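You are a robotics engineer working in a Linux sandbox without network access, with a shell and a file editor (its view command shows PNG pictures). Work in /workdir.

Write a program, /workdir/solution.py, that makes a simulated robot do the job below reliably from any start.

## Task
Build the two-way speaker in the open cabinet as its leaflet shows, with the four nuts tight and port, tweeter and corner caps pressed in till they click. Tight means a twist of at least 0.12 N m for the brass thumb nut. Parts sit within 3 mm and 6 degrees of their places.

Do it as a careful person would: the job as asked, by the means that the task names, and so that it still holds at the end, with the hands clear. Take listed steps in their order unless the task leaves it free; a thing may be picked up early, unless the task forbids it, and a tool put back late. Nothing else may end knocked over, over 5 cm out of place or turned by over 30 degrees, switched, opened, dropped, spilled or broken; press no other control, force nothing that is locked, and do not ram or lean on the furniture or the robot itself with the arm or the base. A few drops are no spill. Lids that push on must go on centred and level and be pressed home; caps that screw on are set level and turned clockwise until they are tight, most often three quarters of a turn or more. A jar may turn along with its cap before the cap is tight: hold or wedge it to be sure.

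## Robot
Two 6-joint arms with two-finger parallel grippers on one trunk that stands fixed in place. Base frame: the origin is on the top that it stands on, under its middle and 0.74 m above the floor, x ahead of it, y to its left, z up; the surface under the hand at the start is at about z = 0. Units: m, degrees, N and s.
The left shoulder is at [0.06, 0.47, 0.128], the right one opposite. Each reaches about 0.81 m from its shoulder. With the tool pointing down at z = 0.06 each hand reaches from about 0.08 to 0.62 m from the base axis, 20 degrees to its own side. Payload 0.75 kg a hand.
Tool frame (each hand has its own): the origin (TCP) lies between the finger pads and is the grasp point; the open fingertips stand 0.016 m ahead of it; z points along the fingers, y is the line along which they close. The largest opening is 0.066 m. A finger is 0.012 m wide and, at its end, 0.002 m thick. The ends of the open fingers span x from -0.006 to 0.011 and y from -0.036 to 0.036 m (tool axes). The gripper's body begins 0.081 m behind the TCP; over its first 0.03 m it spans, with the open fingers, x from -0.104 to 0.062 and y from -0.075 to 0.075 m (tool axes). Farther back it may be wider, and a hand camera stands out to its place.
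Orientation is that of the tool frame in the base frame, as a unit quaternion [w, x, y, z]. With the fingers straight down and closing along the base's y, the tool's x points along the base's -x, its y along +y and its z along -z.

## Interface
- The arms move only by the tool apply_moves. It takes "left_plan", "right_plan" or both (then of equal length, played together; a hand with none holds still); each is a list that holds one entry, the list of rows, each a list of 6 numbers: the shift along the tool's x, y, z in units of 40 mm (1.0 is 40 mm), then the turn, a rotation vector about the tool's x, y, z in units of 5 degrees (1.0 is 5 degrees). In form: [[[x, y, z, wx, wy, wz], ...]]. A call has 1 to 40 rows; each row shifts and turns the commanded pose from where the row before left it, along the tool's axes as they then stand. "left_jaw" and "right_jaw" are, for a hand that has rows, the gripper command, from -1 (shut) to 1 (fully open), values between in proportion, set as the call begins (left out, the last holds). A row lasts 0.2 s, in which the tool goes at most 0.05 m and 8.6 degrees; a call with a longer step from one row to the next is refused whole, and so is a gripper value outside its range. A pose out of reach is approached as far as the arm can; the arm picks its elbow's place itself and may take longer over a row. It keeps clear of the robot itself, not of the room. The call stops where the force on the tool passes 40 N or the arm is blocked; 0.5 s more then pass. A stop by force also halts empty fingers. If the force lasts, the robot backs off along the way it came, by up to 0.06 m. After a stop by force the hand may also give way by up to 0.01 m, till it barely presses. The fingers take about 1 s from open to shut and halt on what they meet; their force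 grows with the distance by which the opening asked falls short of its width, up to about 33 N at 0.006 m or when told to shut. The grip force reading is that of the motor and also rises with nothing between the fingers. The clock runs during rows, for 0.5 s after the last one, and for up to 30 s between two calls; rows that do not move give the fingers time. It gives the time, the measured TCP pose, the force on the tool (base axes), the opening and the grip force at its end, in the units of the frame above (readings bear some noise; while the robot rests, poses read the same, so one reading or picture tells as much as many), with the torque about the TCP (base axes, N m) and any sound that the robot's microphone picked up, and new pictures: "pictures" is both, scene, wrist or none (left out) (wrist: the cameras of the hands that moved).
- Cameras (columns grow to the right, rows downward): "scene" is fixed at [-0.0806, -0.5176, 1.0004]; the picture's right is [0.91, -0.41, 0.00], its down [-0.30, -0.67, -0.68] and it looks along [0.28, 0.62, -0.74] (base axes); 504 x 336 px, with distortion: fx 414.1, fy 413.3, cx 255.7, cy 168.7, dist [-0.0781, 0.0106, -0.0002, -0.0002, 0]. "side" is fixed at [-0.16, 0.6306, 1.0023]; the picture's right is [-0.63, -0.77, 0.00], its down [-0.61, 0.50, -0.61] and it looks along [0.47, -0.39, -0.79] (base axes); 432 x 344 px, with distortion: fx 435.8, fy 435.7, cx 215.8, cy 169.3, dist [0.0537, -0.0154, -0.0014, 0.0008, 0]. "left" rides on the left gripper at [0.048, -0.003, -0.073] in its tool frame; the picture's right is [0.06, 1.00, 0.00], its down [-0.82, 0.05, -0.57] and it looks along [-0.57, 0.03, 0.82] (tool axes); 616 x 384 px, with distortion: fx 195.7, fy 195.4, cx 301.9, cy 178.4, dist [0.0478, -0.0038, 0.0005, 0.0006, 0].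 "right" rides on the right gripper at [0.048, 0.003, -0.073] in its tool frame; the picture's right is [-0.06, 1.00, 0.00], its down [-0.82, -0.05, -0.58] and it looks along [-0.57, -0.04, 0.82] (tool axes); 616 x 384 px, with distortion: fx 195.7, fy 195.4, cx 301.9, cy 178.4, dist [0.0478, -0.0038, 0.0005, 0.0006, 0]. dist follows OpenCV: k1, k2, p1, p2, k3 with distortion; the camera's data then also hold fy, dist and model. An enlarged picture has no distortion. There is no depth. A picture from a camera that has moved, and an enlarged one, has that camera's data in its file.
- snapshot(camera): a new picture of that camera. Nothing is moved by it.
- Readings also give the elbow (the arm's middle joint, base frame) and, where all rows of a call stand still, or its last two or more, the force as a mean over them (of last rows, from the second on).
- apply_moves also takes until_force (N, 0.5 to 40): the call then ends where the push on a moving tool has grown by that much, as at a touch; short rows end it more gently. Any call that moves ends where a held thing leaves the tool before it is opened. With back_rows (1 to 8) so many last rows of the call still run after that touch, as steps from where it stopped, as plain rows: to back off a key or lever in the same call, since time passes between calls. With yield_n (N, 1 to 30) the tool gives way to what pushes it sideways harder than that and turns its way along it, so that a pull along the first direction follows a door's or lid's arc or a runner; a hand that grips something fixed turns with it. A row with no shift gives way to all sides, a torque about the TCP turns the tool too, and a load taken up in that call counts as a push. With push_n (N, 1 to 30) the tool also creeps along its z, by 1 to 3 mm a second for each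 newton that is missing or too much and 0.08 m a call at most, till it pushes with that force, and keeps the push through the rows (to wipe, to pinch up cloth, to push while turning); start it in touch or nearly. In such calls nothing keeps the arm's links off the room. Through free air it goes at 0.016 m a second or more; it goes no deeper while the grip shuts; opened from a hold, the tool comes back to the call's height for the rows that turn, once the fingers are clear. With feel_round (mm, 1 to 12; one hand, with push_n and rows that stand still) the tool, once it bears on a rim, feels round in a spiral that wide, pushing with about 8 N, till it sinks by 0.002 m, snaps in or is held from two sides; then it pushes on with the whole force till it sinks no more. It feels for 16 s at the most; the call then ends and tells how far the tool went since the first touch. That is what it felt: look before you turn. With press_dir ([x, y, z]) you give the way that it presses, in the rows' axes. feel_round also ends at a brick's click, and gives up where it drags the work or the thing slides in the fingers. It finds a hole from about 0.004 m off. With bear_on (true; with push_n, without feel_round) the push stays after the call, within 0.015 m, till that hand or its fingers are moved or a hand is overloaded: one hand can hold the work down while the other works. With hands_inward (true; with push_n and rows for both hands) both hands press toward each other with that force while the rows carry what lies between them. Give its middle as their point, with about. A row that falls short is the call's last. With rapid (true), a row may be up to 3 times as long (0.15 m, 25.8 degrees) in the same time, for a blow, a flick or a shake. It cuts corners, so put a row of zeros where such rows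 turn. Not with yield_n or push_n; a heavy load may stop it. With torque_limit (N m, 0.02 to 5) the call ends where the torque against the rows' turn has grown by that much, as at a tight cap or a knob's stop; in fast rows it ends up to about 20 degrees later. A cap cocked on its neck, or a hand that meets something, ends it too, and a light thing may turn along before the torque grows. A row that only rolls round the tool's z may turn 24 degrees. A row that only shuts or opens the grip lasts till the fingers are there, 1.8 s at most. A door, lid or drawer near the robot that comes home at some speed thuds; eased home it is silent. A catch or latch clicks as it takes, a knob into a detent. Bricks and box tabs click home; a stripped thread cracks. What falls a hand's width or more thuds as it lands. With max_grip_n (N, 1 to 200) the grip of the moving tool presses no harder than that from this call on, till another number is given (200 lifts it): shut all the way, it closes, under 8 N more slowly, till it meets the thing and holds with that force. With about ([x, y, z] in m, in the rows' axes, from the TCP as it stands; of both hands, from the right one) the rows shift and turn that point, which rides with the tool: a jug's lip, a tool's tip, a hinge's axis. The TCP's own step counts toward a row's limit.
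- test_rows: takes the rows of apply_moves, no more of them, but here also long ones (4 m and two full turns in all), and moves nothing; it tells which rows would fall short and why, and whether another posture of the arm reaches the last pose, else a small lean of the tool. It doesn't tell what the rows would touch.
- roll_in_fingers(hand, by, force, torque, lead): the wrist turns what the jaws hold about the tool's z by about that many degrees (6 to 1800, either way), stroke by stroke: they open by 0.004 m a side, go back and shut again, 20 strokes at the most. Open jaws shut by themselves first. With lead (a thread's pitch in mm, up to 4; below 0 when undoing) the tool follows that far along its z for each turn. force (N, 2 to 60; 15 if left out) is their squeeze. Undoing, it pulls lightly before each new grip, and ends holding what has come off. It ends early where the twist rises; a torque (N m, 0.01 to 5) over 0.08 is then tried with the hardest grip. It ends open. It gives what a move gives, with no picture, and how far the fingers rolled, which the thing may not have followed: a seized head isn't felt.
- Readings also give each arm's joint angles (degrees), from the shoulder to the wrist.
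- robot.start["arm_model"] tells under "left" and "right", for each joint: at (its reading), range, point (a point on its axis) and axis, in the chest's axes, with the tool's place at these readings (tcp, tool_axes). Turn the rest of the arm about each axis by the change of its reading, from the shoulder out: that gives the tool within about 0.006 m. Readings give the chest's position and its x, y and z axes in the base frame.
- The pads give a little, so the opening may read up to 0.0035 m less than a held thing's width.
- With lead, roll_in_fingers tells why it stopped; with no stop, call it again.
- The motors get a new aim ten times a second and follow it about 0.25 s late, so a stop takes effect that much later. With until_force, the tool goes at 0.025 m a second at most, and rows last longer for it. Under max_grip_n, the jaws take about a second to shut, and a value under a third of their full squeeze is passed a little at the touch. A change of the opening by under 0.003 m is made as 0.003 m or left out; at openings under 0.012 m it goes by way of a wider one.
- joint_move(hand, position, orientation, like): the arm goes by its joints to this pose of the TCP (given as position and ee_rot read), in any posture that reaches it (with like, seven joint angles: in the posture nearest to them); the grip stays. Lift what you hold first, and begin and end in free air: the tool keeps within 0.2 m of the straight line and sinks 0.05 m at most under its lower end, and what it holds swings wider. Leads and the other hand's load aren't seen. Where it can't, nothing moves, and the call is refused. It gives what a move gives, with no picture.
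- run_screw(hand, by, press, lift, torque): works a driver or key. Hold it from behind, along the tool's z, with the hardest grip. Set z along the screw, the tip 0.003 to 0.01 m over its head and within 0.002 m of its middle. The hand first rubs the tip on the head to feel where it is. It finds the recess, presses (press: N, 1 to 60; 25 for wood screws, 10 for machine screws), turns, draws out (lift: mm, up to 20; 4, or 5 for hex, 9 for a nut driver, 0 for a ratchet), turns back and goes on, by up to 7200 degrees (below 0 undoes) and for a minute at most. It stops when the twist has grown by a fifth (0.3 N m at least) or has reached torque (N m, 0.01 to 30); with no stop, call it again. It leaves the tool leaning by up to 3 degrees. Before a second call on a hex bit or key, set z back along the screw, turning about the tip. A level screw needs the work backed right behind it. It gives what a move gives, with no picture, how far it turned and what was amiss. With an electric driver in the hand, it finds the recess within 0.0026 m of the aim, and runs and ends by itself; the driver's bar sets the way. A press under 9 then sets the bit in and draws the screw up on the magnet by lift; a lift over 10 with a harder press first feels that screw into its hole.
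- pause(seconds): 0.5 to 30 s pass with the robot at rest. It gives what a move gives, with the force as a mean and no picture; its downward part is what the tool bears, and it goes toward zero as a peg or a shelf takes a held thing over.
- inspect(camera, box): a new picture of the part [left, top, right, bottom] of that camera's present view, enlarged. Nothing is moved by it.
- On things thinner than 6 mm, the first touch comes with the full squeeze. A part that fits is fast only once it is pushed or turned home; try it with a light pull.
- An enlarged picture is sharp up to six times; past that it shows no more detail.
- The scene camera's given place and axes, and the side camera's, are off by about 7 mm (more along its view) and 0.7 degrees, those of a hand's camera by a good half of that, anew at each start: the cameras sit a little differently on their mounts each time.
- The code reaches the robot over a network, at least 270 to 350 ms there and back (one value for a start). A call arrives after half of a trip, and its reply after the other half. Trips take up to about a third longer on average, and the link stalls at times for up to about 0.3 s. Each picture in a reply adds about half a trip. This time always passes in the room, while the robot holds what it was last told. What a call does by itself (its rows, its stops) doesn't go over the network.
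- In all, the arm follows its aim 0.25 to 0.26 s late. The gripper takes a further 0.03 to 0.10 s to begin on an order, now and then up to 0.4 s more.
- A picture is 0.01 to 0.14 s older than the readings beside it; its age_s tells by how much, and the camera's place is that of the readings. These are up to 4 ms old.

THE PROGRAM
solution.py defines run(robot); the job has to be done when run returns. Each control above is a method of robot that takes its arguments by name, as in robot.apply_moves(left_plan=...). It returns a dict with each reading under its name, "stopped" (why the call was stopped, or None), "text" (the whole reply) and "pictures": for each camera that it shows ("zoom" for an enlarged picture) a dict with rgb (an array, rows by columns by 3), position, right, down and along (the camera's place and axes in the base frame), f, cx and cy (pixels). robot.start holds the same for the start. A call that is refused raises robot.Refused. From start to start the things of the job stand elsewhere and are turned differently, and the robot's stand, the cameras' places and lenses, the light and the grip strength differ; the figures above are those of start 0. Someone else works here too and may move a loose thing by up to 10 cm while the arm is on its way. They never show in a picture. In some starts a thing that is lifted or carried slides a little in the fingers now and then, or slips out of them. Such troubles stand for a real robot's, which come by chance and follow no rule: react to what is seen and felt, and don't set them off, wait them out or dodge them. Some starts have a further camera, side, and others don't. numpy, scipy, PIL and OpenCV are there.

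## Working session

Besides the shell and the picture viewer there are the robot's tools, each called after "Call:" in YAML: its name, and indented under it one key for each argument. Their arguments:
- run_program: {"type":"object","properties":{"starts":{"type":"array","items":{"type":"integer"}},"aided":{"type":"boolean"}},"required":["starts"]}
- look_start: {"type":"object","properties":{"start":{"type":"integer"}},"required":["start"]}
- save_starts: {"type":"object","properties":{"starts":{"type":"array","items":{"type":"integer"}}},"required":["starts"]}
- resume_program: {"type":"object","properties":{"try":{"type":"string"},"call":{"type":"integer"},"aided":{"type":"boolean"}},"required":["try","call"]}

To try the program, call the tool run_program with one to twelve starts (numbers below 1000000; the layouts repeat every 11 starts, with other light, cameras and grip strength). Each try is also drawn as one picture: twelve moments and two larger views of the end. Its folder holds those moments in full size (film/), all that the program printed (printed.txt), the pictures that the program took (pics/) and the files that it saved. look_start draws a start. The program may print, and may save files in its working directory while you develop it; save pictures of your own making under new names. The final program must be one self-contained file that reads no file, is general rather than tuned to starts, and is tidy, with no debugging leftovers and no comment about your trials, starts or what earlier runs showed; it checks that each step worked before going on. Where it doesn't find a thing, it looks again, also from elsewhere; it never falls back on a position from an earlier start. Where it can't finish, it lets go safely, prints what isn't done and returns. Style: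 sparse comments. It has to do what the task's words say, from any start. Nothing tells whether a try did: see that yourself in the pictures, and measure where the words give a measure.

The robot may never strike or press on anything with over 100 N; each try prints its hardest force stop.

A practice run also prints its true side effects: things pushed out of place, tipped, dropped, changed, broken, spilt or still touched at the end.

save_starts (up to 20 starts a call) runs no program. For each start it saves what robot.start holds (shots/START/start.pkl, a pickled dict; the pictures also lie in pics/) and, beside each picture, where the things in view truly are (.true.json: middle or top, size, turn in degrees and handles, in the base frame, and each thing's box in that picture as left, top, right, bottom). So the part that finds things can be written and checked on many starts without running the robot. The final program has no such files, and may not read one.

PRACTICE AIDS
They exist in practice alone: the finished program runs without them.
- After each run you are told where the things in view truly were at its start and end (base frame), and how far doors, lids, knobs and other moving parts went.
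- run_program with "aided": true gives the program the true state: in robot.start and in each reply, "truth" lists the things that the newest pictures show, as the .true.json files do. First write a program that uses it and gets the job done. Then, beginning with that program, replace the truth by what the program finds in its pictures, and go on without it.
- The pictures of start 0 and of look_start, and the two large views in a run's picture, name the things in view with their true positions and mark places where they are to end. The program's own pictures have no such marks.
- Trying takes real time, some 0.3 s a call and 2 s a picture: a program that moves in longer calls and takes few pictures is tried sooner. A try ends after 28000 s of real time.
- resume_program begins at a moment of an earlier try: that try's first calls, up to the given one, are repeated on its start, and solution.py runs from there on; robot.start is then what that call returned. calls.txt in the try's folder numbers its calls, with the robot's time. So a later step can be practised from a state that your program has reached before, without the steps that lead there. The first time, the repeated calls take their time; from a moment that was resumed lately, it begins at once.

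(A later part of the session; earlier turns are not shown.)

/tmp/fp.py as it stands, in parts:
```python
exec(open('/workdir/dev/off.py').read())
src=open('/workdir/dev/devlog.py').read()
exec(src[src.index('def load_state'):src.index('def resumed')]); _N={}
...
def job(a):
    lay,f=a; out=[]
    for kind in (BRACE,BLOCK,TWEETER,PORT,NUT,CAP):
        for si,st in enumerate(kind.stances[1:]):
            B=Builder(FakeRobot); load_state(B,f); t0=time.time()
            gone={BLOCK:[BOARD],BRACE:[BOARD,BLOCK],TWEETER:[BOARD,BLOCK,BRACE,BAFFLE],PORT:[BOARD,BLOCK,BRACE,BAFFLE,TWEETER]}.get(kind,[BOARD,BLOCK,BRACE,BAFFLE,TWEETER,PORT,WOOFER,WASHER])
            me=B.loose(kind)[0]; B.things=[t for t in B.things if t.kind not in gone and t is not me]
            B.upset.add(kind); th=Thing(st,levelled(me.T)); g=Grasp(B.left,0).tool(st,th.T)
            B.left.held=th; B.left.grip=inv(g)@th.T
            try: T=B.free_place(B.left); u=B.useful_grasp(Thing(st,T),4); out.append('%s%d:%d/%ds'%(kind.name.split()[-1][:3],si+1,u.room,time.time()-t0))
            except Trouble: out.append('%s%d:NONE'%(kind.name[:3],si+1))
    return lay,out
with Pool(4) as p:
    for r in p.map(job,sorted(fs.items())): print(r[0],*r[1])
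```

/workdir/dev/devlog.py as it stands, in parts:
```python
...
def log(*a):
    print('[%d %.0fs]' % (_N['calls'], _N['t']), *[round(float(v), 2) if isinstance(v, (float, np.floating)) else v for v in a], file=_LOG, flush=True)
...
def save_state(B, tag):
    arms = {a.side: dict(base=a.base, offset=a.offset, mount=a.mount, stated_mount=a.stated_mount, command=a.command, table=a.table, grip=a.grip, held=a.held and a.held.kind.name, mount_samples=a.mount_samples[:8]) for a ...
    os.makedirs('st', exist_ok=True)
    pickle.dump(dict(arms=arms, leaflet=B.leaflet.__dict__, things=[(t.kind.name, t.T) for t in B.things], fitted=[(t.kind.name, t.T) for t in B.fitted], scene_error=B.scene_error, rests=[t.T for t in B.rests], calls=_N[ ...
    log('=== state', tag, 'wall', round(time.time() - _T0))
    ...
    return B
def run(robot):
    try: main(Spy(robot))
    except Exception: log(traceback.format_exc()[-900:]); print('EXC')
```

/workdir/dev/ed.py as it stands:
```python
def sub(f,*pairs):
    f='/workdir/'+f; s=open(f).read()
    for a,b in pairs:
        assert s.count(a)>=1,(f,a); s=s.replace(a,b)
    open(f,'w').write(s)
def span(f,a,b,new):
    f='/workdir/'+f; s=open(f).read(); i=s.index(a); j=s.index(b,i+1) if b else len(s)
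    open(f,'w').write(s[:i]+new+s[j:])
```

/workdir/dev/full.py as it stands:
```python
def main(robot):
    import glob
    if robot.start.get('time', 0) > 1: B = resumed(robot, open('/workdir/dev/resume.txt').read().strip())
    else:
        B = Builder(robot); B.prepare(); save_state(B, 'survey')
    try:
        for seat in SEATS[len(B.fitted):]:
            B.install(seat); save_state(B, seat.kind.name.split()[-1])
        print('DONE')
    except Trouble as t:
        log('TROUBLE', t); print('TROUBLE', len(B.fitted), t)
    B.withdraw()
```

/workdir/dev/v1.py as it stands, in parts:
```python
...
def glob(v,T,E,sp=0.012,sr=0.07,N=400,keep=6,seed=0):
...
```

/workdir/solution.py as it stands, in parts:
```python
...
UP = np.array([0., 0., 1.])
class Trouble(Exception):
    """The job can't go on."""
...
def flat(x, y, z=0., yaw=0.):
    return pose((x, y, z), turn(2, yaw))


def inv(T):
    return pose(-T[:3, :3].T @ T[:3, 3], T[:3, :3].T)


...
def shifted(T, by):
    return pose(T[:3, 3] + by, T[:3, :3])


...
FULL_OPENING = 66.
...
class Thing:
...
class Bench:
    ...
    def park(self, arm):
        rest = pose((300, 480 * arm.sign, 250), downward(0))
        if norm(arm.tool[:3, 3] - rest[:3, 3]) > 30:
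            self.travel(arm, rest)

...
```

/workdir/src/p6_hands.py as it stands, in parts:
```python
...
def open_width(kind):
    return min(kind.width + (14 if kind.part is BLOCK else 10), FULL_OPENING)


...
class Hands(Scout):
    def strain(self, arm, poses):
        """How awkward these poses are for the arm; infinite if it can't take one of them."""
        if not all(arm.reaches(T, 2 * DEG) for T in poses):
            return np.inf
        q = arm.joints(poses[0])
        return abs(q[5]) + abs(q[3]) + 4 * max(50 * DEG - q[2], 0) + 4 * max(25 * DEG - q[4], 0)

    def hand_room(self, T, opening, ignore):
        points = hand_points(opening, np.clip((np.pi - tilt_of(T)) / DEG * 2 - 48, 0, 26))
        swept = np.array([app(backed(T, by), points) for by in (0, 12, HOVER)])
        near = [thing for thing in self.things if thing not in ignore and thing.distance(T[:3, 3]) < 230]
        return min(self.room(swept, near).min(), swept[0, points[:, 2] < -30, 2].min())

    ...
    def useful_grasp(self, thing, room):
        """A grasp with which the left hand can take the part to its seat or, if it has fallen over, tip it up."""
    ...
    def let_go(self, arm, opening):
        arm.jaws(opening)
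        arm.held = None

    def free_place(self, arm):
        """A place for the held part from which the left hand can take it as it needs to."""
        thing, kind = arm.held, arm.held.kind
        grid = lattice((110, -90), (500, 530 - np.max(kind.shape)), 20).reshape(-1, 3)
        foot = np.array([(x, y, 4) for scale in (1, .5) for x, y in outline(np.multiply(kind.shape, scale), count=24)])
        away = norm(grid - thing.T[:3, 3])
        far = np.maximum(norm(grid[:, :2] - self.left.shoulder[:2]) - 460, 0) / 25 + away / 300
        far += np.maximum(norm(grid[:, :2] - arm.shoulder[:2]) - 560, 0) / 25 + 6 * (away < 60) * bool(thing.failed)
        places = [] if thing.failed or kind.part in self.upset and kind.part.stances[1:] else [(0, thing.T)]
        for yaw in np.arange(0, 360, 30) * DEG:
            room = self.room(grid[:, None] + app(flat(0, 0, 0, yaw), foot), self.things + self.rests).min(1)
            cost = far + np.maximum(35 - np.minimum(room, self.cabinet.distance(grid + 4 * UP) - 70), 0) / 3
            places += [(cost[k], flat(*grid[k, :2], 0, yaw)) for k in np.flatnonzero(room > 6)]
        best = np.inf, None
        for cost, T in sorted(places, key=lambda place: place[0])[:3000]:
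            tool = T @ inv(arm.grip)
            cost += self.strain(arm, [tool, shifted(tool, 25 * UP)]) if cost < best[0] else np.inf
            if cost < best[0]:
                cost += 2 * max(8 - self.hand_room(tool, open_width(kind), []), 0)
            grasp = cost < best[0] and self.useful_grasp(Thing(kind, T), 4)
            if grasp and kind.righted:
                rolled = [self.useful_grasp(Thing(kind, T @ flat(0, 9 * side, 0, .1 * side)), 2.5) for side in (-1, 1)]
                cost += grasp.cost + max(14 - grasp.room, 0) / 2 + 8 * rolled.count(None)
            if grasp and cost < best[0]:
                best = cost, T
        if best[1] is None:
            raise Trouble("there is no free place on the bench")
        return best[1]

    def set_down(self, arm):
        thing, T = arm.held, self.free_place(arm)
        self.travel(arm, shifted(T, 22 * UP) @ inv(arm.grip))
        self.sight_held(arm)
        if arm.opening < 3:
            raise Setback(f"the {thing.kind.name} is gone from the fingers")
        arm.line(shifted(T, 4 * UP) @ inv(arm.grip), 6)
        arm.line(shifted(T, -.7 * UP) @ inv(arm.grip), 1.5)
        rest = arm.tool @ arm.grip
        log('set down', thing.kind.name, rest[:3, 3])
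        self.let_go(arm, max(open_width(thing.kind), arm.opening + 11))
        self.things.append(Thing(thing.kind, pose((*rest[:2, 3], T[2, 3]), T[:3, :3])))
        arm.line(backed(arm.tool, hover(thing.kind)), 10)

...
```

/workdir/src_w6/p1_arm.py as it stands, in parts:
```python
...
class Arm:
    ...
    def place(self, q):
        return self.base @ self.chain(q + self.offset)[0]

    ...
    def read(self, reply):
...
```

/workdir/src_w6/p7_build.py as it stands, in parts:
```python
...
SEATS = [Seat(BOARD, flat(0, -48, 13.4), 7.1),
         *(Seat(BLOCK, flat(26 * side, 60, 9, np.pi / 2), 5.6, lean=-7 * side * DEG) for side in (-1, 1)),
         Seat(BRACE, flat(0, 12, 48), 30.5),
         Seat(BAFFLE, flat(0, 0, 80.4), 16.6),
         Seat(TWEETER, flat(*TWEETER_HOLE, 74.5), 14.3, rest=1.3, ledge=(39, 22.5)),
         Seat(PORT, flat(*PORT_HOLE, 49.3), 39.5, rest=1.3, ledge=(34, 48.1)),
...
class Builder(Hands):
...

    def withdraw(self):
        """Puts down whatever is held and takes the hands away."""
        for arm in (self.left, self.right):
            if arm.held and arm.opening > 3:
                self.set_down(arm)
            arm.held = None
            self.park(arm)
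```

```bash
kill -- -$(cat /tmp/bash_jobs.1000/f8ae9110ccc4/pid); cd /workdir && cat > /tmp/e.py <<'E'
exec(open('/workdir/dev/ed.py').read())
sub('src/p6_hands.py',
 ("""        best = np.inf, None
        for cost, T in sorted(places, key=lambda place: place[0])[:3000]:
            tool""","""        best, weighed = (np.inf, None), 0
        for cost, T in sorted(places, key=lambda place: place[0])[:3000]:
            tool"""),
 ("""            if grasp and cost < best[0]:
                best = cost, T
""","""            if grasp and cost < best[0]:
                best = cost, T
            weighed += bool(grasp)
            if kind.righted and weighed > 50:
                break
"""))
E
python3 /tmp/e.py; sed -i 's/for kind in (BRACE,BLOCK,TWEETER,PORT,NUT,CAP)/for kind in (BRACE,BLOCK,TWEETER,PORT)/; s/Pool(4)/Pool(2)/; s/for r in p.map(job,sorted(fs.items())): print(r\[0\],\*r\[1\])/for r in p.imap(job,sorted(fs.items())): print(r[0],*r[1],flush=True)/' /tmp/fp.py; OMP_NUM_THREADS=1 timeout 400 python3 /tmp/fp.py
```

```text
0 bra1:53/1s bra2:16/1s blo1:44/1s blo2:29/1s twe1:38/0s twe2:22/0s twe3:18/5s por1:27/1s por2:25/5s
1 bra1:54/0s bra2:16/1s blo1:24/1s blo2:24/1s twe1:17/0s twe2:23/0s twe3:19/4s por1:17/0s por2:21/3s
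2 bra1:59/0s bra2:16/1s blo1:34/1s blo2:28/1s twe1:25/0s twe2:25/0s twe3:26/4s por1:21/1s por2:24/4s
3 bra1:62/0s bra2:16/1s blo1:29/1s blo2:19/1s twe1:25/0s twe2:33/0s twe3:23/5s por1:25/1s por2:15/4s
4 bra1:12/0s bra2:16/1s blo1:27/1s blo2:13/1s twe1:25/0s twe2:25/0s twe3:25/4s por1:25/1s por2:24/4s
5 bra1:103/0s bra2:16/0s blo1:14/1s blo2:25/1s twe1:17/0s twe2:19/0s twe3:29/4s por1:18/1s por2:15/4s
6 bra1:103/0s bra2:16/1s blo1:20/1s blo2:14/1s twe1:31/0s twe2:15/0s twe3:20/4s por1:17/0s por2:20/5s
7 bra1:67/0s bra2:16/0s blo1:27/1s blo2:30/1s twe1:32/0s twe2:34/0s twe3:15/5s por1:27/1s por2:18/5s
8 bra1:14/0s bra2:16/0s blo1:18/1s blo2:26/1s twe1:41/0s twe2:29/0s twe3:22/4s por1:20/1s por2:21/5s
9 bra1:48/0s bra2:16/1s blo1:15/1s blo2:13/1s twe1:24/1s twe2:36/1s twe3:20/6s por1:25/1s por2:29/5s
10 bra1:19/1s bra2:16/1s blo1:30/1s blo2:30/1s twe1:25/0s twe2:25/0s twe3:24/4s por1:19/0s por2:35/4s
```

```bash
cd /workdir && cat > /tmp/e.py <<'E'
exec(open('/workdir/dev/ed.py').read())
span('src/p6_hands.py','        best, weighed = (np.inf, None), 0','    def set_down','''        best, weighed = (np.inf, None), 0
        for cost, T in sorted(places, key=lambda place: place[0])[:3000]:
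            tool = T @ inv(arm.grip)
            if cost < best[0]:
                cost += self.strain(arm, [tool, shifted(tool, 25 * UP)])
            if cost < best[0]:
                cost += 2 * max(8 - self.hand_room(tool, open_width(kind), []), 0)
            if cost < best[0]:
                extra = self.regrasp_cost(kind, T)
                weighed += extra < 100
                best = min(best, (cost + extra, T), key=lambda place: place[0])
            if kind.righted and weighed > 50:
                break
        if best[1] is None:
            raise Trouble("there is no free place on the bench")
        return best[1]

    def regrasp_cost(self, kind, T):
        """How hard it is to take a part up from there. One that lies on its side may roll a little first."""
        grasp = self.useful_grasp(Thing(kind, T), 4)
        if not grasp or not kind.righted:
            return 0 if grasp else 100
        rolled = [self.useful_grasp(Thing(kind, T @ flat(0, 9 * side, 0, .1 * side)), 2.5) for side in (-1, 1)]
        return grasp.cost + max(14 - grasp.room, 0) / 2 + 8 * rolled.count(None)

''')
span('src/p7_build.py','    def withdraw(self):',None,'''    def withdraw(self, arm):
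        """Puts down whatever the hand holds, and takes it away."""
        if arm.held and arm.opening > 3:
            self.set_down(arm)
        self.let_go(arm, min(arm.opening + 9, FULL_OPENING))
        self.park(arm)


def run(robot):
    builder, to_do = Builder(robot), list(SEATS)
    try:
        builder.prepare()
        while to_do:
            builder.install(to_do[0])
            del to_do[0]
        print("The speaker is built.")
    except (Trouble, robot.Refused, np.linalg.LinAlgError) as trouble:
        print(f"Stopped: {trouble}. Not fitted: {', '.join(seat.kind.name for seat in to_do)}.")
    for arm in (builder.left, builder.right):
        try:
            builder.withdraw(arm)
        except (Trouble, robot.Refused) as trouble:
            print(f"The {arm.side} hand is not clear: {trouble}.")
''')
sub('dev/devlog.py',("def run(robot):\n","real_run = run\ndef run(robot):\n"))
for f in ('part','drop'): sub('dev/%s.py'%f,("B.withdraw()","B.withdraw(B.left); B.withdraw(B.right)"))
open('dev/full.py','w').write('''def main(robot):
    prepare, install = Builder.prepare, Builder.install
    def p(B): prepare(B); save_state(B, 'survey')
    def i(B, seat):
        try: install(B, seat)
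        except Trouble as t: log('TROUBLE', t); raise
        save_state(B, seat.kind.name.split()[-1])
    Builder.prepare, Builder.install = p, i
    try: real_run(robot)
    finally: Builder.prepare, Builder.install = prepare, install
''')
open('dev/final.py','w').write('''import glob, re, ast
s = ''.join(open(f).read() for f in sorted(glob.glob('/workdir/src/p*.py')))
s = ''.join(l for l in s.splitlines(True) if not re.match(r"\\s*(log|keep)\\('", l))
s = re.sub(r'\\n+(# -{20,} .*)\\n+', r'\\n\\n\\n\\1\\n\\n', s)
tree = ast.parse(s)
assert not [n.lineno for n in ast.walk(tree) if isinstance(n, ast.Call) and isinstance(n.func, ast.Name) and n.func.id in ('log', 'keep', 'open')]
open('/workdir/solution.py', 'w').write(s)
print(len(s.splitlines()), 'lines; longest', max(map(len, s.splitlines())))
''')
E
python3 /tmp/e.py; python3 dev/final.py; python3 -m pyflakes solution.py 2>&1 | head; ./build.sh full; sed -i 's/for kind in (BRACE,BLOCK,TWEETER,PORT)/for kind in (BRACE,)/' /tmp/fp.py; OMP_NUM_THREADS=1 timeout 400 python3 /tmp/fp.py | head -3
```

```text
1972 lines; longest 133
python3.13: No module named pyflakes
0 bra1:53/1s bra2:16/1s
1 bra1:54/1s bra2:16/1s
2 bra1:59/0s bra2:16/1s
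Traceback (most recent call last):
  File "/tmp/fp.py", line 21, in <module>
    for r in p.imap(job,sorted(fs.items())): print(r[0],*r[1],flush=True)
                                             ~~~~~^^^^^^^^^^^^^^^^^^^^^^^
BrokenPipeError: [Errno 32] Broken pipe
Exception ignored on flushing sys.stdout:
BrokenPipeError: [Errno 32] Broken pipe
```

Call:
run_program:
  starts: [40,41,42,43,44,45,46,47,48,49,50]

```text
start 40: the program ran to its end; ended at 589 s after 231 calls; force stops 0; side effects: none; picture: runs/026_start40/film.png
truly, at the start (base frame, m): open speaker cabinet middle [0.335, 0.198, 0.049], turned -89.0 degrees; crossover board middle [0.108, 0.225, 0.013], turned -178.0 degrees; wooden brace middle [0.448, 0.514, 0.015], turned -135.0 degrees; damping block middle [0.65, -0.076, 0.015], turned 93.0 degrees; damping block middle [0.441, -0.107, 0.015], turned -90.0 degrees; speaker baffle middle [0.335, 0.366, 0.026], turned -94.0 degrees; square woofer middle [0.248, 0.034, 0.028], turned 82.0 degrees; orange washer middle [0.093, 0.004, 0.003], turned -88.0 degrees; orange washer middle [0.423, -0.053, 0.003], turned -139.0 degrees; orange washer middle [0.486, 0.099, 0.003], turned 165.0 degrees; orange washer middle [0.151, 0.115, 0.003], turned 144.0 degrees; port tube middle [0.357, -0.113, 0.024], turned -92.0 degrees; dome tweeter middle [0.439, 0.018, 0.014], turned -104.0 degrees; brass thumb nut middle [0.559, -0.125, 0.006], turned 18.0 degrees; grey corner cap middle [0.119, 0.305, 0.007], turned -10.0 degrees; brass thumb nut middle [0.5, -0.023, 0.006], turned 180.0 degrees
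truly, at the end (base frame, m): open speaker cabinet middle [0.335, 0.198, 0.049], turned -89.0 degrees; crossover board middle [0.287, 0.198, 0.026], turned 91.0 degrees; wooden brace middle [0.448, 0.514, 0.015], turned -135.0 degrees; damping block middle [0.65, -0.076, 0.015], turned 93.0 degrees; damping block middle [0.441, -0.107, 0.015], turned -90.0 degrees; speaker baffle middle [0.335, 0.366, 0.026], turned -94.0 degrees; square woofer middle [0.248, 0.034, 0.028], turned 82.0 degrees; orange washer middle [0.093, 0.004, 0.003], turned -88.0 degrees; orange washer middle [0.423, -0.053, 0.003], turned -139.0 degrees; orange washer middle [0.486, 0.099, 0.003], turned 165.0 degrees; orange washer middle [0.151, 0.115, 0.003], turned 144.0 degrees; port tube middle [0.357, -0.113, 0.024], turned -92.0 degrees; dome tweeter middle [0.439, 0.018, 0.014], turned -104.0 degrees; brass thumb nut middle [0.559, -0.125, 0.006], turned 18.0 degrees; grey corner cap middle [0.119, 0.305, 0.007], turned -10.0 degrees; brass thumb nut middle [0.5, -0.023, 0.006], turned 180.0 degrees
Stopped: the damping block could not be picked up. Not fitted: damping block, damping block, brace, baffle, tweeter, port, woofer, washer, washer, washer, washer, thumb nut, thumb nut, thumb nut, thumb nut, corner cap, corner cap, corner cap, corner cap.

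start 41: the program ran to its end; ended at 2389 s after 909 calls; force stops 2, the hardest at 62 N; side effects: bx woofer on the floor; bx leaflet on the floor; picture: runs/026_start41/film.png
truly, at the start (base frame, m): open speaker cabinet middle [0.318, 0.188, 0.049], turned 92.0 degrees; crossover board middle [0.357, -0.172, 0.013], turned 3.0 degrees; wooden brace middle [0.089, 0.258, 0.015], turned 80.0 degrees; damping block middle [0.481, 0.072, 0.015], turned -87.0 degrees; damping block middle [0.494, -0.007, 0.015], turned -108.0 degrees; speaker baffle middle [0.361, 0.401, 0.025], turned -6.0 degrees; square woofer middle [0.357, 0.022, 0.028], turned -91.0 degrees; orange washer middle [0.122, -0.031, 0.003], turned -177.0 degrees; orange washer middle [0.201, 0.017, 0.003], turned -56.0 degrees; orange washer middle [0.135, 0.065, 0.003], turned -159.0 degrees; orange washer middle [0.206, -0.054, 0.003], turned -157.0 degrees; port tube middle [0.336, -0.085, 0.024], turned -63.0 degrees; dome tweeter middle [0.523, -0.119, 0.014], turned -79.0 degrees; brass thumb nut middle [0.087, 0.026, 0.006], turned 155.0 degrees; grey corner cap middle [0.244, 0.472, 0.007], turned -110.0 degrees; brass thumb nut middle [0.506, 0.127, 0.006], turned -142.0 degrees
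truly, at the end (base frame, m): open speaker cabinet middle [0.243, 0.338, 0.049], turned 61.0 degrees; crossover board middle [0.286, 0.316, 0.026], turned -119.0 degrees; wooden brace middle [0.095, 0.262, 0.006], turned 75.0 degrees; damping block middle [0.177, 0.344, 0.024], turned -119.0 degrees; damping block middle [0.204, 0.389, 0.024], turned -119.0 degrees; speaker baffle middle [0.392, 0.467, 0.023], turned -27.0 degrees; square woofer middle [-0.394, -0.094, -0.712], turned -14.0 degrees; orange washer middle [0.122, -0.031, 0.003], turned -177.0 degrees; orange washer middle [0.201, 0.016, 0.003], turned -56.0 degrees; orange washer middle [0.166, 0.006, 0.003], turned -110.0 degrees; orange washer middle [0.206, -0.054, 0.003], turned -157.0 degrees; port tube middle [0.278, -0.117, 0.024], turned 18.0 degrees; dome tweeter middle [0.49, -0.135, 0.014], turned 32.0 degrees; brass thumb nut middle [0.071, -0.005, 0.006], turned -4.0 degrees; grey corner cap middle [0.244, 0.472, 0.007], turned -110.0 degrees; brass thumb nut middle [0.506, 0.127, 0.006], turned -142.0 degrees
Stopped: no damping block was found. Not fitted: damping block, brace, baffle, tweeter, port, woofer, washer, washer, washer, washer, thumb nut, thumb nut, thumb nut, thumb nut, corner cap, corner cap, corner cap, corner cap.

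start 42: the program ran to its end; ended at 1997 s after 1075 calls; force stops 0; side effects: none; picture: runs/026_start42/film.png
truly, at the start (base frame, m): open speaker cabinet middle [0.363, 0.187, 0.049], turned -91.0 degrees; crossover board middle [0.169, 0.126, 0.013], turned -155.0 degrees; wooden brace middle [0.407, 0.505, 0.015], turned -1.0 degrees; damping block middle [0.47, 0.069, 0.015], turned -93.0 degrees; damping block middle [0.473, -0.184, 0.015], turned 99.0 degrees; speaker baffle middle [0.392, 0.36, 0.024], turned -86.0 degrees; square woofer middle [0.327, 0.034, 0.028], turned -94.0 degrees; orange washer middle [0.252, -0.067, 0.003], turned -16.0 degrees; orange washer middle [0.391, -0.068, 0.003], turned 52.0 degrees; orange washer middle [0.035, -0.07, 0.003], turned -39.0 degrees; orange washer middle [0.246, -0.01, 0.003], turned -128.0 degrees; port tube middle [0.126, -0.033, 0.024], turned -129.0 degrees; dome tweeter middle [0.67, -0.062, 0.014], turned 49.0 degrees; brass thumb nut middle [0.419, 0.009, 0.006], turned 117.0 degrees; grey corner cap middle [0.136, 0.266, 0.007], turned -161.0 degrees; brass thumb nut middle [0.141, 0.04, 0.006], turned 54.0 degrees
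truly, at the end (base frame, m): open speaker cabinet middle [0.361, 0.187, 0.049], turned -91.0 degrees; crossover board middle [0.313, 0.188, 0.026], turned -91.0 degrees; wooden brace middle [0.373, 0.188, 0.063], turned -91.0 degrees; damping block middle [0.421, 0.213, 0.024], turned -91.0 degrees; damping block middle [0.42, 0.161, 0.024], turned 89.0 degrees; speaker baffle middle [0.361, 0.188, 0.094], turned -91.0 degrees; square woofer middle [0.321, 0.189, 0.075], turned -92.0 degrees; orange washer middle [0.361, 0.226, 0.094], turned 102.0 degrees; orange washer middle [0.358, 0.15, 0.094], turned 143.0 degrees; orange washer middle [0.283, 0.152, 0.094], turned -177.0 degrees; orange washer middle [0.285, 0.227, 0.094], turned -99.0 degrees; port tube middle [0.423, 0.155, 0.073], turned -147.0 degrees; dome tweeter middle [0.424, 0.215, 0.089], turned 137.0 degrees; brass thumb nut middle [0.36, 0.226, 0.103], turned -148.0 degrees; grey corner cap middle [0.26, 0.129, 0.096], turned 138.0 degrees; brass thumb nut middle [0.284, 0.228, 0.103], turned 67.0 degrees
The speaker is built.

start 43: the program ran to its end; ended at 2010 s after 1119 calls; force stops 0; side effects: none; picture: runs/026_start43/film.png
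truly, at the start (base frame, m): open speaker cabinet middle [0.378, 0.242, 0.049], turned -93.0 degrees; crossover board middle [0.101, 0.162, 0.013], turned -27.0 degrees; wooden brace middle [0.494, 0.545, 0.015], turned 156.0 degrees; damping block middle [0.479, 0.124, 0.015], turned -98.0 degrees; damping block middle [0.49, 0.05, 0.015], turned -90.0 degrees; speaker baffle middle [0.369, 0.422, 0.026], turned -91.0 degrees; square woofer middle [0.374, 0.097, 0.028], turned -83.0 degrees; orange washer middle [0.287, 0.037, 0.003], turned 67.0 degrees; orange washer middle [0.372, -0.127, 0.003], turned 143.0 degrees; orange washer middle [0.265, -0.105, 0.003], turned 96.0 degrees; orange washer middle [0.396, 0.015, 0.003], turned -135.0 degrees; port tube middle [0.479, -0.017, 0.024], turned 53.0 degrees; dome tweeter middle [0.155, -0.14, 0.014], turned -126.0 degrees; brass thumb nut middle [0.179, 0.357, 0.006], turned 52.0 degrees; grey corner cap middle [0.208, 0.273, 0.007], turned 106.0 degrees; brass thumb nut middle [0.272, 0.138, 0.006], turned 95.0 degrees
truly, at the end (base frame, m): open speaker cabinet middle [0.376, 0.243, 0.049], turned -94.0 degrees; crossover board middle [0.328, 0.246, 0.026], turned -94.0 degrees; wooden brace middle [0.388, 0.243, 0.063], turned 86.0 degrees; damping block middle [0.438, 0.266, 0.024], turned -94.0 degrees; damping block middle [0.434, 0.214, 0.024], turned 86.0 degrees; speaker baffle middle [0.376, 0.243, 0.094], turned -94.0 degrees; square woofer middle [0.336, 0.245, 0.075], turned -4.0 degrees; orange washer middle [0.301, 0.286, 0.094], turned 81.0 degrees; orange washer middle [0.371, 0.205, 0.094], turned 176.0 degrees; orange washer middle [0.376, 0.281, 0.094], turned -161.0 degrees;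 orange washer middle [0.296, 0.21, 0.094], turned 146.0 degrees; port tube middle [0.435, 0.207, 0.073], turned 49.0 degrees; dome tweeter middle [0.44, 0.266, 0.089], turned -130.0 degrees; brass thumb nut middle [0.301, 0.286, 0.103], turned 66.0 degrees; grey corner cap middle [0.273, 0.189, 0.096], turned 12.0 degrees; brass thumb nut middle [0.295, 0.21, 0.103], turned 5.0 degrees
The speaker is built.

start 44: the program ran to its end; ended at 801 s after 354 calls; force stops 0; side effects: none; picture: runs/026_start44/film.png
truly, at the start (base frame, m): open speaker cabinet middle [0.378, 0.306, 0.049], turned -92.0 degrees; crossover board middle [0.084, 0.141, 0.013], turned 17.0 degrees; wooden brace middle [0.478, 0.625, 0.015], turned -180.0 degrees; damping block middle [0.257, 0.179, 0.015], turned 60.0 degrees; damping block middle [0.483, 0.115, 0.015], turned -120.0 degrees; speaker baffle middle [0.395, 0.513, 0.022], turned -92.0 degrees; square woofer middle [0.373, 0.147, 0.028], turned -95.0 degrees; orange washer middle [0.178, 0.181, 0.003], turned -175.0 degrees; orange washer middle [0.283, -0.08, 0.003], turned -157.0 degrees; orange washer middle [0.177, 0.016, 0.003], turned -62.0 degrees; orange washer middle [0.168, 0.132, 0.003], turned 95.0 degrees; port tube middle [0.363, 0.009, 0.024], turned 180.0 degrees; dome tweeter middle [0.344, -0.078, 0.014], turned 179.0 degrees; brass thumb nut middle [0.312, -0.002, 0.006], turned 174.0 degrees; grey corner cap middle [0.203, 0.334, 0.007], turned -37.0 degrees; brass thumb nut middle [0.226, 0.079, 0.006], turned -62.0 degrees
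truly, at the end (base frame, m): open speaker cabinet middle [0.378, 0.306, 0.049], turned -91.0 degrees; crossover board middle [0.33, 0.308, 0.026], turned 89.0 degrees; wooden brace middle [0.391, 0.322, 0.06], turned 88.0 degrees; damping block middle [0.438, 0.332, 0.024], turned -91.0 degrees; damping block middle [0.439, 0.279, 0.024], turned -92.0 degrees; speaker baffle middle [0.395, 0.513, 0.022], turned -92.0 degrees; square woofer middle [0.373, 0.147, 0.028], turned -95.0 degrees; orange washer middle [0.178, 0.181, 0.003], turned -175.0 degrees; orange washer middle [0.283, -0.08, 0.003], turned -157.0 degrees; orange washer middle [0.177, 0.016, 0.003], turned -62.0 degrees; orange washer middle [0.168, 0.132, 0.003], turned 95.0 degrees; port tube middle [0.363, 0.009, 0.024], turned 180.0 degrees; dome tweeter middle [0.344, -0.078, 0.014], turned 179.0 degrees; brass thumb nut middle [0.312, -0.002, 0.006], turned 174.0 degrees; grey corner cap middle [0.203, 0.334, 0.007], turned -37.0 degrees; brass thumb nut middle [0.226, 0.079, 0.006], turned -62.0 degrees
Stopped: no brace was found. Not fitted: brace, baffle, tweeter, port, woofer, washer, washer, washer, washer, thumb nut, thumb nut, thumb nut, thumb nut, corner cap, corner cap, corner cap, corner cap.

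start 45: the program ran to its end; ended at 2080 s after 1127 calls; force stops 0; side effects: none; picture: runs/026_start45/film.png
truly, at the start (base frame, m): open speaker cabinet middle [0.24, 0.206, 0.049], turned 93.0 degrees; crossover board middle [0.255, 0.019, 0.013], turned -94.0 degrees; wooden brace middle [0.488, 0.292, 0.015], turned 71.0 degrees; damping block middle [0.491, 0.172, 0.015], turned -7.0 degrees; damping block middle [0.274, -0.098, 0.015], turned -74.0 degrees; speaker baffle middle [0.245, 0.438, 0.026], turned 176.0 degrees; square woofer middle [0.357, 0.036, 0.028], turned -90.0 degrees; orange washer middle [0.523, -0.165, 0.003], turned 76.0 degrees; orange washer middle [0.192, 0.029, 0.003], turned -102.0 degrees; orange washer middle [0.461, -0.099, 0.003], turned -127.0 degrees; orange washer middle [0.195, -0.09, 0.003], turned 52.0 degrees; port tube middle [0.617, -0.078, 0.024], turned 8.0 degrees; dome tweeter middle [0.38, -0.129, 0.014], turned -141.0 degrees; brass thumb nut middle [0.518, -0.117, 0.006], turned 24.0 degrees; grey corner cap middle [0.384, 0.249, 0.007], turned -146.0 degrees; brass thumb nut middle [0.406, 0.12, 0.006], turned 42.0 degrees
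truly, at the end (base frame, m): open speaker cabinet middle [0.245, 0.202, 0.049], turned 93.0 degrees; crossover board middle [0.294, 0.204, 0.026], turned -87.0 degrees; wooden brace middle [0.233, 0.201, 0.063], turned 92.0 degrees; damping block middle [0.187, 0.174, 0.024], turned 93.0 degrees; damping block middle [0.184, 0.226, 0.024], turned 93.0 degrees; speaker baffle middle [0.246, 0.202, 0.094], turned 93.0 degrees; square woofer middle [0.286, 0.203, 0.075], turned -89.0 degrees; orange washer middle [0.247, 0.239, 0.094], turned 168.0 degrees; orange washer middle [0.326, 0.167, 0.094], turned -56.0 degrees; orange washer middle [0.25, 0.164, 0.094], turned -145.0 degrees; orange washer middle [0.323, 0.243, 0.094], turned 175.0 degrees; port tube middle [0.183, 0.231, 0.073], turned -4.0 degrees; dome tweeter middle [0.185, 0.171, 0.089], turned -123.0 degrees; brass thumb nut middle [0.246, 0.24, 0.103], turned 113.0 degrees; grey corner cap middle [0.342, 0.267, 0.096], turned -115.0 degrees; brass thumb nut middle [0.322, 0.243, 0.103], turned 153.0 degrees
Stopped: the corner cap could not be picked up. Not fitted: corner cap.

start 46: the program ran to its end; ended at 2152 s after 1129 calls; force stops 0; side effects: none; picture: runs/026_start46/film.png
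truly, at the start (base frame, m): open speaker cabinet middle [0.35, 0.198, 0.049], turned -90.0 degrees; crossover board middle [0.124, -0.151, 0.013], turned 4.0 degrees; wooden brace middle [0.296, 0.49, 0.015], turned 171.0 degrees; damping block middle [0.611, -0.114, 0.015], turned -157.0 degrees; damping block middle [0.485, 0.053, 0.015], turned -95.0 degrees; speaker baffle middle [0.325, 0.366, 0.026], turned -96.0 degrees; square woofer middle [0.335, 0.045, 0.028], turned -54.0 degrees; orange washer middle [0.241, 0.097, 0.003], turned -31.0 degrees; orange washer middle [0.469, 0.003, 0.003], turned 84.0 degrees; orange washer middle [0.254, -0.165, 0.003], turned -127.0 degrees; orange washer middle [0.488, -0.18, 0.003], turned 66.0 degrees; port tube middle [0.363, -0.181, 0.024], turned -68.0 degrees; dome tweeter middle [0.216, -0.082, 0.014], turned -93.0 degrees; brass thumb nut middle [0.462, -0.101, 0.006], turned -41.0 degrees; grey corner cap middle [0.503, 0.388, 0.007], turned -158.0 degrees; brass thumb nut middle [0.326, -0.066, 0.006], turned -162.0 degrees
truly, at the end (base frame, m): open speaker cabinet middle [0.351, 0.197, 0.049], turned -89.0 degrees; crossover board middle [0.302, 0.196, 0.026], turned 91.0 degrees; wooden brace middle [0.363, 0.198, 0.063], turned 91.0 degrees; damping block middle [0.412, 0.172, 0.024], turned -89.0 degrees; damping block middle [0.411, 0.224, 0.024], turned -89.0 degrees; speaker baffle middle [0.351, 0.198, 0.094], turned -89.0 degrees; square woofer middle [0.311, 0.197, 0.075], turned -89.0 degrees; orange washer middle [0.273, 0.235, 0.094], turned 18.0 degrees; orange washer middle [0.274, 0.159, 0.094], turned 7.0 degrees; orange washer middle [0.349, 0.236, 0.094], turned 25.0 degrees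; orange washer middle [0.35, 0.16, 0.094], turned 157.0 degrees; port tube middle [0.413, 0.167, 0.073], turned -37.0 degrees; dome tweeter middle [0.413, 0.227, 0.089], turned -107.0 degrees; brass thumb nut middle [0.35, 0.16, 0.103], turned 15.0 degrees; grey corner cap middle [0.452, 0.139, 0.096], turned 145.0 degrees; brass thumb nut middle [0.348, 0.236, 0.103], turned -28.0 degrees
The speaker is built.

start 47: the program ran to its end; ended at 2333 s after 1239 calls; force stops 1, the hardest at 40 N; side effects: none; picture: runs/026_start47/film.png
truly, at the start (base frame, m): open speaker cabinet middle [0.406, 0.183, 0.049], turned -90.0 degrees; crossover board middle [0.202, 0.359, 0.013], turned -153.0 degrees; wooden brace middle [0.563, 0.507, 0.015], turned 59.0 degrees; damping block middle [0.474, 0.033, 0.015], turned 69.0 degrees; damping block middle [0.14, 0.085, 0.015], turned 20.0 degrees; speaker baffle middle [0.405, 0.351, 0.026], turned -89.0 degrees; square woofer middle [0.35, 0.009, 0.028], turned -166.0 degrees; orange washer middle [0.103, -0.143, 0.003], turned 89.0 degrees; orange washer middle [0.163, -0.088, 0.003], turned 15.0 degrees; orange washer middle [0.354, -0.084, 0.003], turned 7.0 degrees; orange washer middle [0.471, -0.171, 0.003], turned -69.0 degrees; port tube middle [0.299, -0.1, 0.024], turned -99.0 degrees; dome tweeter middle [0.607, -0.099, 0.014], turned 11.0 degrees; brass thumb nut middle [0.442, -0.057, 0.006], turned 88.0 degrees; grey corner cap middle [0.236, 0.452, 0.007], turned -10.0 degrees; brass thumb nut middle [0.536, -0.09, 0.006], turned 170.0 degrees
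truly, at the end (base frame, m): open speaker cabinet middle [0.407, 0.184, 0.049], turned -91.0 degrees; crossover board middle [0.358, 0.185, 0.026], turned -91.0 degrees; wooden brace middle [0.419, 0.184, 0.063], turned -91.0 degrees; damping block middle [0.466, 0.157, 0.024], turned 89.0 degrees; damping block middle [0.466, 0.21, 0.024], turned 89.0 degrees; speaker baffle middle [0.407, 0.184, 0.094], turned -91.0 degrees; square woofer middle [0.366, 0.185, 0.075], turned 179.0 degrees; orange washer middle [0.328, 0.147, 0.094], turned 43.0 degrees; orange washer middle [0.33, 0.222, 0.094], turned 45.0 degrees; orange washer middle [0.404, 0.146, 0.094], turned -11.0 degrees; port tube middle [0.468, 0.151, 0.073], turned -83.0 degrees; dome tweeter middle [0.469, 0.211, 0.089], turned 56.0 degrees; brass thumb nut middle [0.405, 0.222, 0.103], turned -149.0 degrees; grey corner cap middle [0.308, 0.245, 0.096], turned -59.0 degrees; brass thumb nut middle [0.404, 0.146, 0.103], turned -148.0 degrees; grey corner cap middle [0.506, 0.123, 0.096], turned -87.0 degrees
The speaker is built.

start 48: the program ran to its end; ended at 2317 s after 1261 calls; force stops 0; side effects: none; picture: runs/026_start48/film.png
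truly, at the start (base frame, m): open speaker cabinet middle [0.36, 0.19, 0.049], turned -90.0 degrees; crossover board middle [0.161, 0.248, 0.013], turned -158.0 degrees; wooden brace middle [0.455, 0.469, 0.015], turned -8.0 degrees; damping block middle [0.181, 0.151, 0.015], turned 109.0 degrees; damping block middle [0.617, -0.112, 0.015], turned 161.0 degrees; speaker baffle middle [0.358, 0.349, 0.026], turned -89.0 degrees; square woofer middle [0.341, 0.039, 0.028], turned 177.0 degrees; orange washer middle [0.266, -0.169, 0.003], turned 6.0 degrees; orange washer middle [0.257, -0.104, 0.003], turned 25.0 degrees; orange washer middle [0.263, 0.054, 0.003], turned 153.0 degrees; orange washer middle [0.491, -0.075, 0.003], turned 130.0 degrees; port tube middle [0.435, -0.127, 0.024], turned 30.0 degrees; dome tweeter middle [0.186, 0.061, 0.014], turned 168.0 degrees; brass thumb nut middle [0.43, 0.054, 0.006], turned -122.0 degrees; grey corner cap middle [0.274, 0.515, 0.007], turned -4.0 degrees; brass thumb nut middle [0.149, -0.15, 0.006], turned 70.0 degrees
truly, at the end (base frame, m): open speaker cabinet middle [0.355, 0.223, 0.049], turned -94.0 degrees; crossover board middle [0.306, 0.226, 0.026], turned 86.0 degrees; wooden brace middle [0.366, 0.222, 0.063], turned -94.0 degrees; damping block middle [0.416, 0.245, 0.024], turned -94.0 degrees; damping block middle [0.413, 0.192, 0.024], turned -94.0 degrees; speaker baffle middle [0.354, 0.224, 0.094], turned -94.0 degrees; square woofer middle [0.314, 0.228, 0.075], turned 176.0 degrees; orange washer middle [0.273, 0.192, 0.094], turned -46.0 degrees; orange washer middle [0.279, 0.267, 0.094], turned 164.0 degrees; port tube middle [0.414, 0.188, 0.073], turned 28.0 degrees; dome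 tweeter middle [0.418, 0.248, 0.089], turned 150.0 degrees; brass thumb nut middle [0.279, 0.268, 0.103], turned -132.0 degrees; grey corner cap middle [0.251, 0.171, 0.096], turned -157.0 degrees; brass thumb nut middle [0.355, 0.262, 0.103], turned -173.0 degrees; grey corner cap middle [0.459, 0.276, 0.096], turned -118.0 degrees; brass thumb nut middle [0.35, 0.186, 0.103], turned -70.0 degrees
The speaker is built.

start 49: the program ran to its end; ended at 2084 s after 1155 calls; force stops 0; side effects: none; picture: runs/026_start49/film.png
truly, at the start (base frame, m): open speaker cabinet middle [0.367, 0.201, 0.049], turned -95.0 degrees; crossover board middle [0.183, 0.079, 0.013], turned -109.0 degrees; wooden brace middle [0.506, 0.476, 0.015], turned 79.0 degrees; damping block middle [0.451, 0.011, 0.015], turned -91.0 degrees; damping block middle [0.483, -0.071, 0.015], turned 180.0 degrees; speaker baffle middle [0.264, 0.445, 0.026], turned -168.0 degrees; square woofer middle [0.306, 0.042, 0.028], turned 90.0 degrees; orange washer middle [0.155, 0.225, 0.003], turned -145.0 degrees; orange washer middle [0.392, 0.053, 0.003], turned -114.0 degrees; orange washer middle [0.321, -0.126, 0.003], turned 48.0 degrees; orange washer middle [0.505, -0.159, 0.003], turned 16.0 degrees; port tube middle [0.56, -0.064, 0.024], turned 93.0 degrees; dome tweeter middle [0.259, -0.137, 0.014], turned -92.0 degrees; brass thumb nut middle [0.389, 0.005, 0.006], turned 81.0 degrees; grey corner cap middle [0.143, 0.328, 0.007], turned -120.0 degrees; brass thumb nut middle [0.414, -0.08, 0.006], turned 85.0 degrees
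truly, at the end (base frame, m): open speaker cabinet middle [0.366, 0.201, 0.049], turned -96.0 degrees; crossover board middle [0.318, 0.207, 0.026], turned -95.0 degrees; wooden brace middle [0.378, 0.201, 0.063], turned -96.0 degrees; damping block middle [0.428, 0.222, 0.024], turned -96.0 degrees; damping block middle [0.422, 0.17, 0.024], turned -96.0 degrees; speaker baffle middle [0.366, 0.202, 0.094], turned -96.0 degrees; square woofer middle [0.326, 0.205, 0.075], turned 174.0 degrees; orange washer middle [0.284, 0.172, 0.094], turned 167.0 degrees; orange washer middle [0.369, 0.239, 0.094], turned -168.0 degrees; orange washer middle [0.36, 0.164, 0.094], turned 87.0 degrees; port tube middle [0.425, 0.163, 0.073], turned 117.0 degrees; dome tweeter middle [0.431, 0.223, 0.089], turned -85.0 degrees; brass thumb nut middle [0.285, 0.172, 0.103], turned -33.0 degrees; grey corner cap middle [0.272, 0.271, 0.096], turned -113.0 degrees; brass thumb nut middle [0.368, 0.24, 0.103], turned -126.0 degrees; grey corner cap middle [0.26, 0.152, 0.096], turned 14.0 degrees
Stopped: the corner cap could not be picked up. Not fitted: corner cap.

start 50: the program ran to its end; ended at 2159 s after 1193 calls; force stops 0; side effects: none; picture: runs/026_start50/film.png
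truly, at the start (base frame, m): open speaker cabinet middle [0.36, 0.19, 0.049], turned -90.0 degrees; crossover board middle [0.056, 0.12, 0.013], turned -69.0 degrees; wooden brace middle [0.474, 0.506, 0.015], turned 21.0 degrees; damping block middle [0.485, 0.044, 0.015], turned -108.0 degrees; damping block middle [0.387, -0.143, 0.015], turned -149.0 degrees; speaker baffle middle [0.268, 0.355, 0.026], turned -89.0 degrees; square woofer middle [0.381, 0.012, 0.028], turned -93.0 degrees; orange washer middle [0.18, -0.072, 0.003], turned -63.0 degrees; orange washer middle [0.16, 0.025, 0.003], turned -75.0 degrees; orange washer middle [0.212, -0.033, 0.003], turned 27.0 degrees; orange washer middle [0.498, -0.161, 0.003], turned 108.0 degrees; port tube middle [0.542, -0.078, 0.024], turned 75.0 degrees; dome tweeter middle [0.634, -0.11, 0.014], turned -90.0 degrees; brass thumb nut middle [0.165, 0.095, 0.006], turned -171.0 degrees; grey corner cap middle [0.459, 0.308, 0.007], turned 150.0 degrees; brass thumb nut middle [0.306, -0.103, 0.006], turned 69.0 degrees
truly, at the end (base frame, m): open speaker cabinet middle [0.359, 0.195, 0.049], turned -89.0 degrees; crossover board middle [0.311, 0.194, 0.026], turned -89.0 degrees; wooden brace middle [0.37, 0.195, 0.063], turned -89.0 degrees; damping block middle [0.418, 0.222, 0.024], turned -89.0 degrees; damping block middle [0.418, 0.17, 0.024], turned -89.0 degrees; speaker baffle middle [0.358, 0.195, 0.094], turned -89.0 degrees; square woofer middle [0.318, 0.196, 0.075], turned -89.0 degrees; orange washer middle [0.356, 0.233, 0.094], turned 59.0 degrees; orange washer middle [0.28, 0.232, 0.094], turned -45.0 degrees; orange washer middle [0.281, 0.156, 0.094], turned -32.0 degrees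; orange washer middle [0.356, 0.158, 0.094], turned -164.0 degrees; port tube middle [0.421, 0.164, 0.073], turned 76.0 degrees; dome tweeter middle [0.42, 0.224, 0.089], turned -75.0 degrees; brass thumb nut middle [0.281, 0.156, 0.103], turned 114.0 degrees; grey corner cap middle [0.46, 0.136, 0.096], turned 91.0 degrees; brass thumb nut middle [0.357, 0.157, 0.103], turned 110.0 degrees
The speaker is built.
```

```bash
cd /workdir; grep -v "settle\|^\[.*cal \|adj" runs/026_start40/log.txt | cut -c1-210 | sed -n '14,60p'
```

```text
[61 155s] sight crossover 0.88 92 [0.03 0.95 0.27]
[65 163s] take crossover left spin 0.0 pitch 0.0 room 19.24 miss 0.98 high -1.0
[66 164s] shut 32.8 33.0
[69 167s] held crossover 0.88 72 [0.51 0.07 0.31] [-0.3   0.15 -0.03]
[71 174s] held crossover 0.85 70 [-0.08 -0.05  0.18] [-0.27 -0.03 -0.08]
[72 174s] speaker 0.94 101 [ 0.49 -0.04  0.01] [0. 0. 0.]
[75 179s] held crossover 0.74 61 [ 0.04 -0.    0.04] [ 0.01 -0.11  0.07]
[76 179s] speaker 0.79 60 [-0.71 -0.82 -0.01] [ 0.    0.   -0.53]
[83 192s] lower 1.1 [1.35 0.98 0.8 ] [1.4, -0.8, 2.2] 32.8
[84 192s] held crossover 0.7 57 [-0.05 -0.03 -0.05] [0.02 0.2  0.08]
[85 194s] lower -2.0 [1.52 1.17 2.02] [0.7, -0.8, 14.6] 32.6
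[89 199s] speaker 0.93 80 [ 0.64  0.69 -0.  ] [ 0.   -0.    0.42]
[90 199s] seat both 0.8 [0.05 0.66 0.  ] 0.82 [0.03 0.66 0.06]
[90 199s] seat crossover 0.8 87 [0.05 0.66 0.  ] [-0.    0.01  0.12]
[90 199s] === state crossover wall 195
[92 206s] sight damping block 0.37 19 [ -0.88 -12.52   0.16]
[94 212s] identify damping block []
[94 212s] fallen damping block [(0.81, 2, array([560., 198.])), (0.8, 2, array([571., 391.])), (0.72, 2, array([562., 298.])), (0.72, 2, array([565., 109.])), (0.6, 2, array([652., 410.])), (0.59, 2, array([582
[96 216s] examine damping block [(0, -13, 0.48), (1, -40, 0.3), (2, -44, 0.31)] [574.33 201.46]
[99 228s] examine damping block [(1, -38, 0.3), (0, -46, 0.25), (2, -52, 0.29)] [571.3  200.74]
[102 240s] examine damping block [(0, -14, 0.46), (2, -31, 0.37), (1, -39, 0.29)] [574.84 201.75]
[104 244s] examine damping block [(0, 3, 0.63), (1, -2, 0.58), (2, -4, 0.57)] [583.43 386.26]
[106 250s] sight damping block 0.35 18 [-0.5   3.16 -0.13]
[108 254s] identify damping block []
[108 254s] fallen damping block [(0.85, 2, array([579., 389.])), (0.72, 2, array([561., 302.])), (0.62, 2, array([566., 276.])), (0.62, 2, array([667., 388.])), (0.61, 2, array([569., 199.])), (0.6, 2, array([6
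[110 257s] examine damping block [(2, -10, 0.53), (0, -20, 0.44), (1, -32, 0.41)] [583.31 391.78]
[112 262s] examine damping block [(0, -24, 0.37), (2, -42, 0.28), (1, -55, 0.2)] [577.35 391.27]
[114 269s] examine damping block [(0, -10, 0.52), (2, -29, 0.43), (1, -48, 0.31)] [582.08 386.42]
[116 274s] examine damping block [(0, -27, 0.39), (1, -40, 0.29), (2, -52, 0.29)] [572.94 306.43]
[118 280s] examine damping block [(0, -7, 0.53), (2, -26, 0.41), (1, -46, 0.22)] [572.31 303.84]
[120 287s] examine damping block [(0, -20, 0.43), (2, -32, 0.38), (1, -43, 0.3)] [571.56 301.03]
[122 292s] examine damping block [(0, -33, 0.35), (1, -34, 0.36), (2, -37, 0.33)] [573.1  277.16]
[125 304s] examine damping block [(0, -28, 0.38), (1, -40, 0.28), (2, -52, 0.29)] [576.44 272.24]
[128 316s] examine damping block [(0, -12, 0.47), (2, -35, 0.36), (1, -42, 0.28)] [572.95 283.55]
[130 321s] identify damping block []
[130 321s] fallen damping block [(0.81, 2, array([577., 390.])), (0.74, 2, array([560., 301.])), (0.66, 2, array([573., 199.])), (0.63, 2, array([656., 393.])), (0.62, 2, array([685., 380.])), (0.53, 2, array([
[132 324s] examine damping block [(2, -4, 0.58), (0, -4, 0.57), (1, -5, 0.57)] [583.19 391.55]
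[134 334s] sight damping block 0.4 19 [1.1  1.56 0.28]
[136 343s] identify damping block []
[136 343s] fallen damping block [(0.87, 2, array([576., 389.])), (0.72, 2, array([560., 302.])), (0.62, 2, array([565., 196.])), (0.62, 2, array([596., 368.])), (0.62, 2, array([662., 387.])), (0.62, 2, array([
[138 346s] examine damping block [(0, -1, 0.59), (2, -4, 0.57), (1, -12, 0.53)] [583.11 386.64]
[140 351s] sight damping block 0.35 18 [1.45 3.17 0.15]
[142 355s] identify damping block []
[142 355s] fallen damping block [(0.9, 2, array([574., 390.])), (0.72, 2, array([560., 304.])), (0.67, 2, array([566., 280.])), (0.62, 2, array([569., 196.])), (0.62, 2, array([596., 368.])), (0.62, 2, array([6
[144 358s] examine damping block [(0, 2, 0.62), (2, -3, 0.58), (1, -15, 0.51)] [583.26 386.61]
[146 364s] sight damping block 0.37 19 [-0.06 -7.56  0.09]
[148 368s] identify damping block []
```

```bash
cd /workdir && for s in 45 49; do echo == $s; grep -v "settle" runs/026_start$s/log.txt | cut -c1-170 | tail -14; done
```

```text
== 45
[1100 2046s] identify corner cap [(3.0, array([179., 511.]))]
[1102 2049s] identify corner cap [(3.0, array([179., 511.]))]
[1104 2051s] identify corner cap [(3.0, array([179., 512.]))]
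[1106 2053s] identify corner cap [(3.0, array([180., 511.]))]
[1108 2056s] identify corner cap [(3.0, array([179., 511.]))]
[1110 2058s] identify corner cap [(3.0, array([179., 512.]))]
[1112 2060s] identify corner cap [(3.0, array([180., 512.]))]
[1114 2063s] identify corner cap [(3.0, array([179., 511.]))]
[1116 2065s] identify corner cap [(3.0, array([180., 511.]))]
[1118 2068s] identify corner cap [(3.0, array([180., 512.]))]
[1120 2070s] identify corner cap [(3.0, array([179., 512.]))]
[1122 2072s] identify corner cap [(3.0, array([179., 511.]))]
[1124 2075s] identify corner cap [(3.0, array([179., 512.]))]
[1124 2075s] TROUBLE the corner cap could not be picked up
== 49
[1128 2052s] identify corner cap [(3.0, array([191., 531.]))]
[1130 2054s] identify corner cap [(3.0, array([191., 531.]))]
[1132 2057s] identify corner cap [(3.0, array([191., 531.]))]
[1134 2059s] identify corner cap [(3.0, array([191., 532.]))]
[1136 2061s] identify corner cap [(3.0, array([191., 531.]))]
[1138 2064s] identify corner cap [(3.0, array([191., 532.]))]
[1140 2066s] identify corner cap [(3.0, array([191., 531.]))]
[1142 2068s] identify corner cap [(3.0, array([191., 532.]))]
[1144 2070s] identify corner cap [(3.0, array([191., 531.]))]
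[1146 2072s] identify corner cap [(3.0, array([191., 531.]))]
[1148 2075s] identify corner cap [(3.0, array([191., 531.]))]
[1150 2077s] identify corner cap [(3.0, array([191., 531.]))]
[1152 2079s] identify corner cap [(3.0, array([191., 532.]))]
[1152 2079s] TROUBLE the corner cap could not be picked up
```

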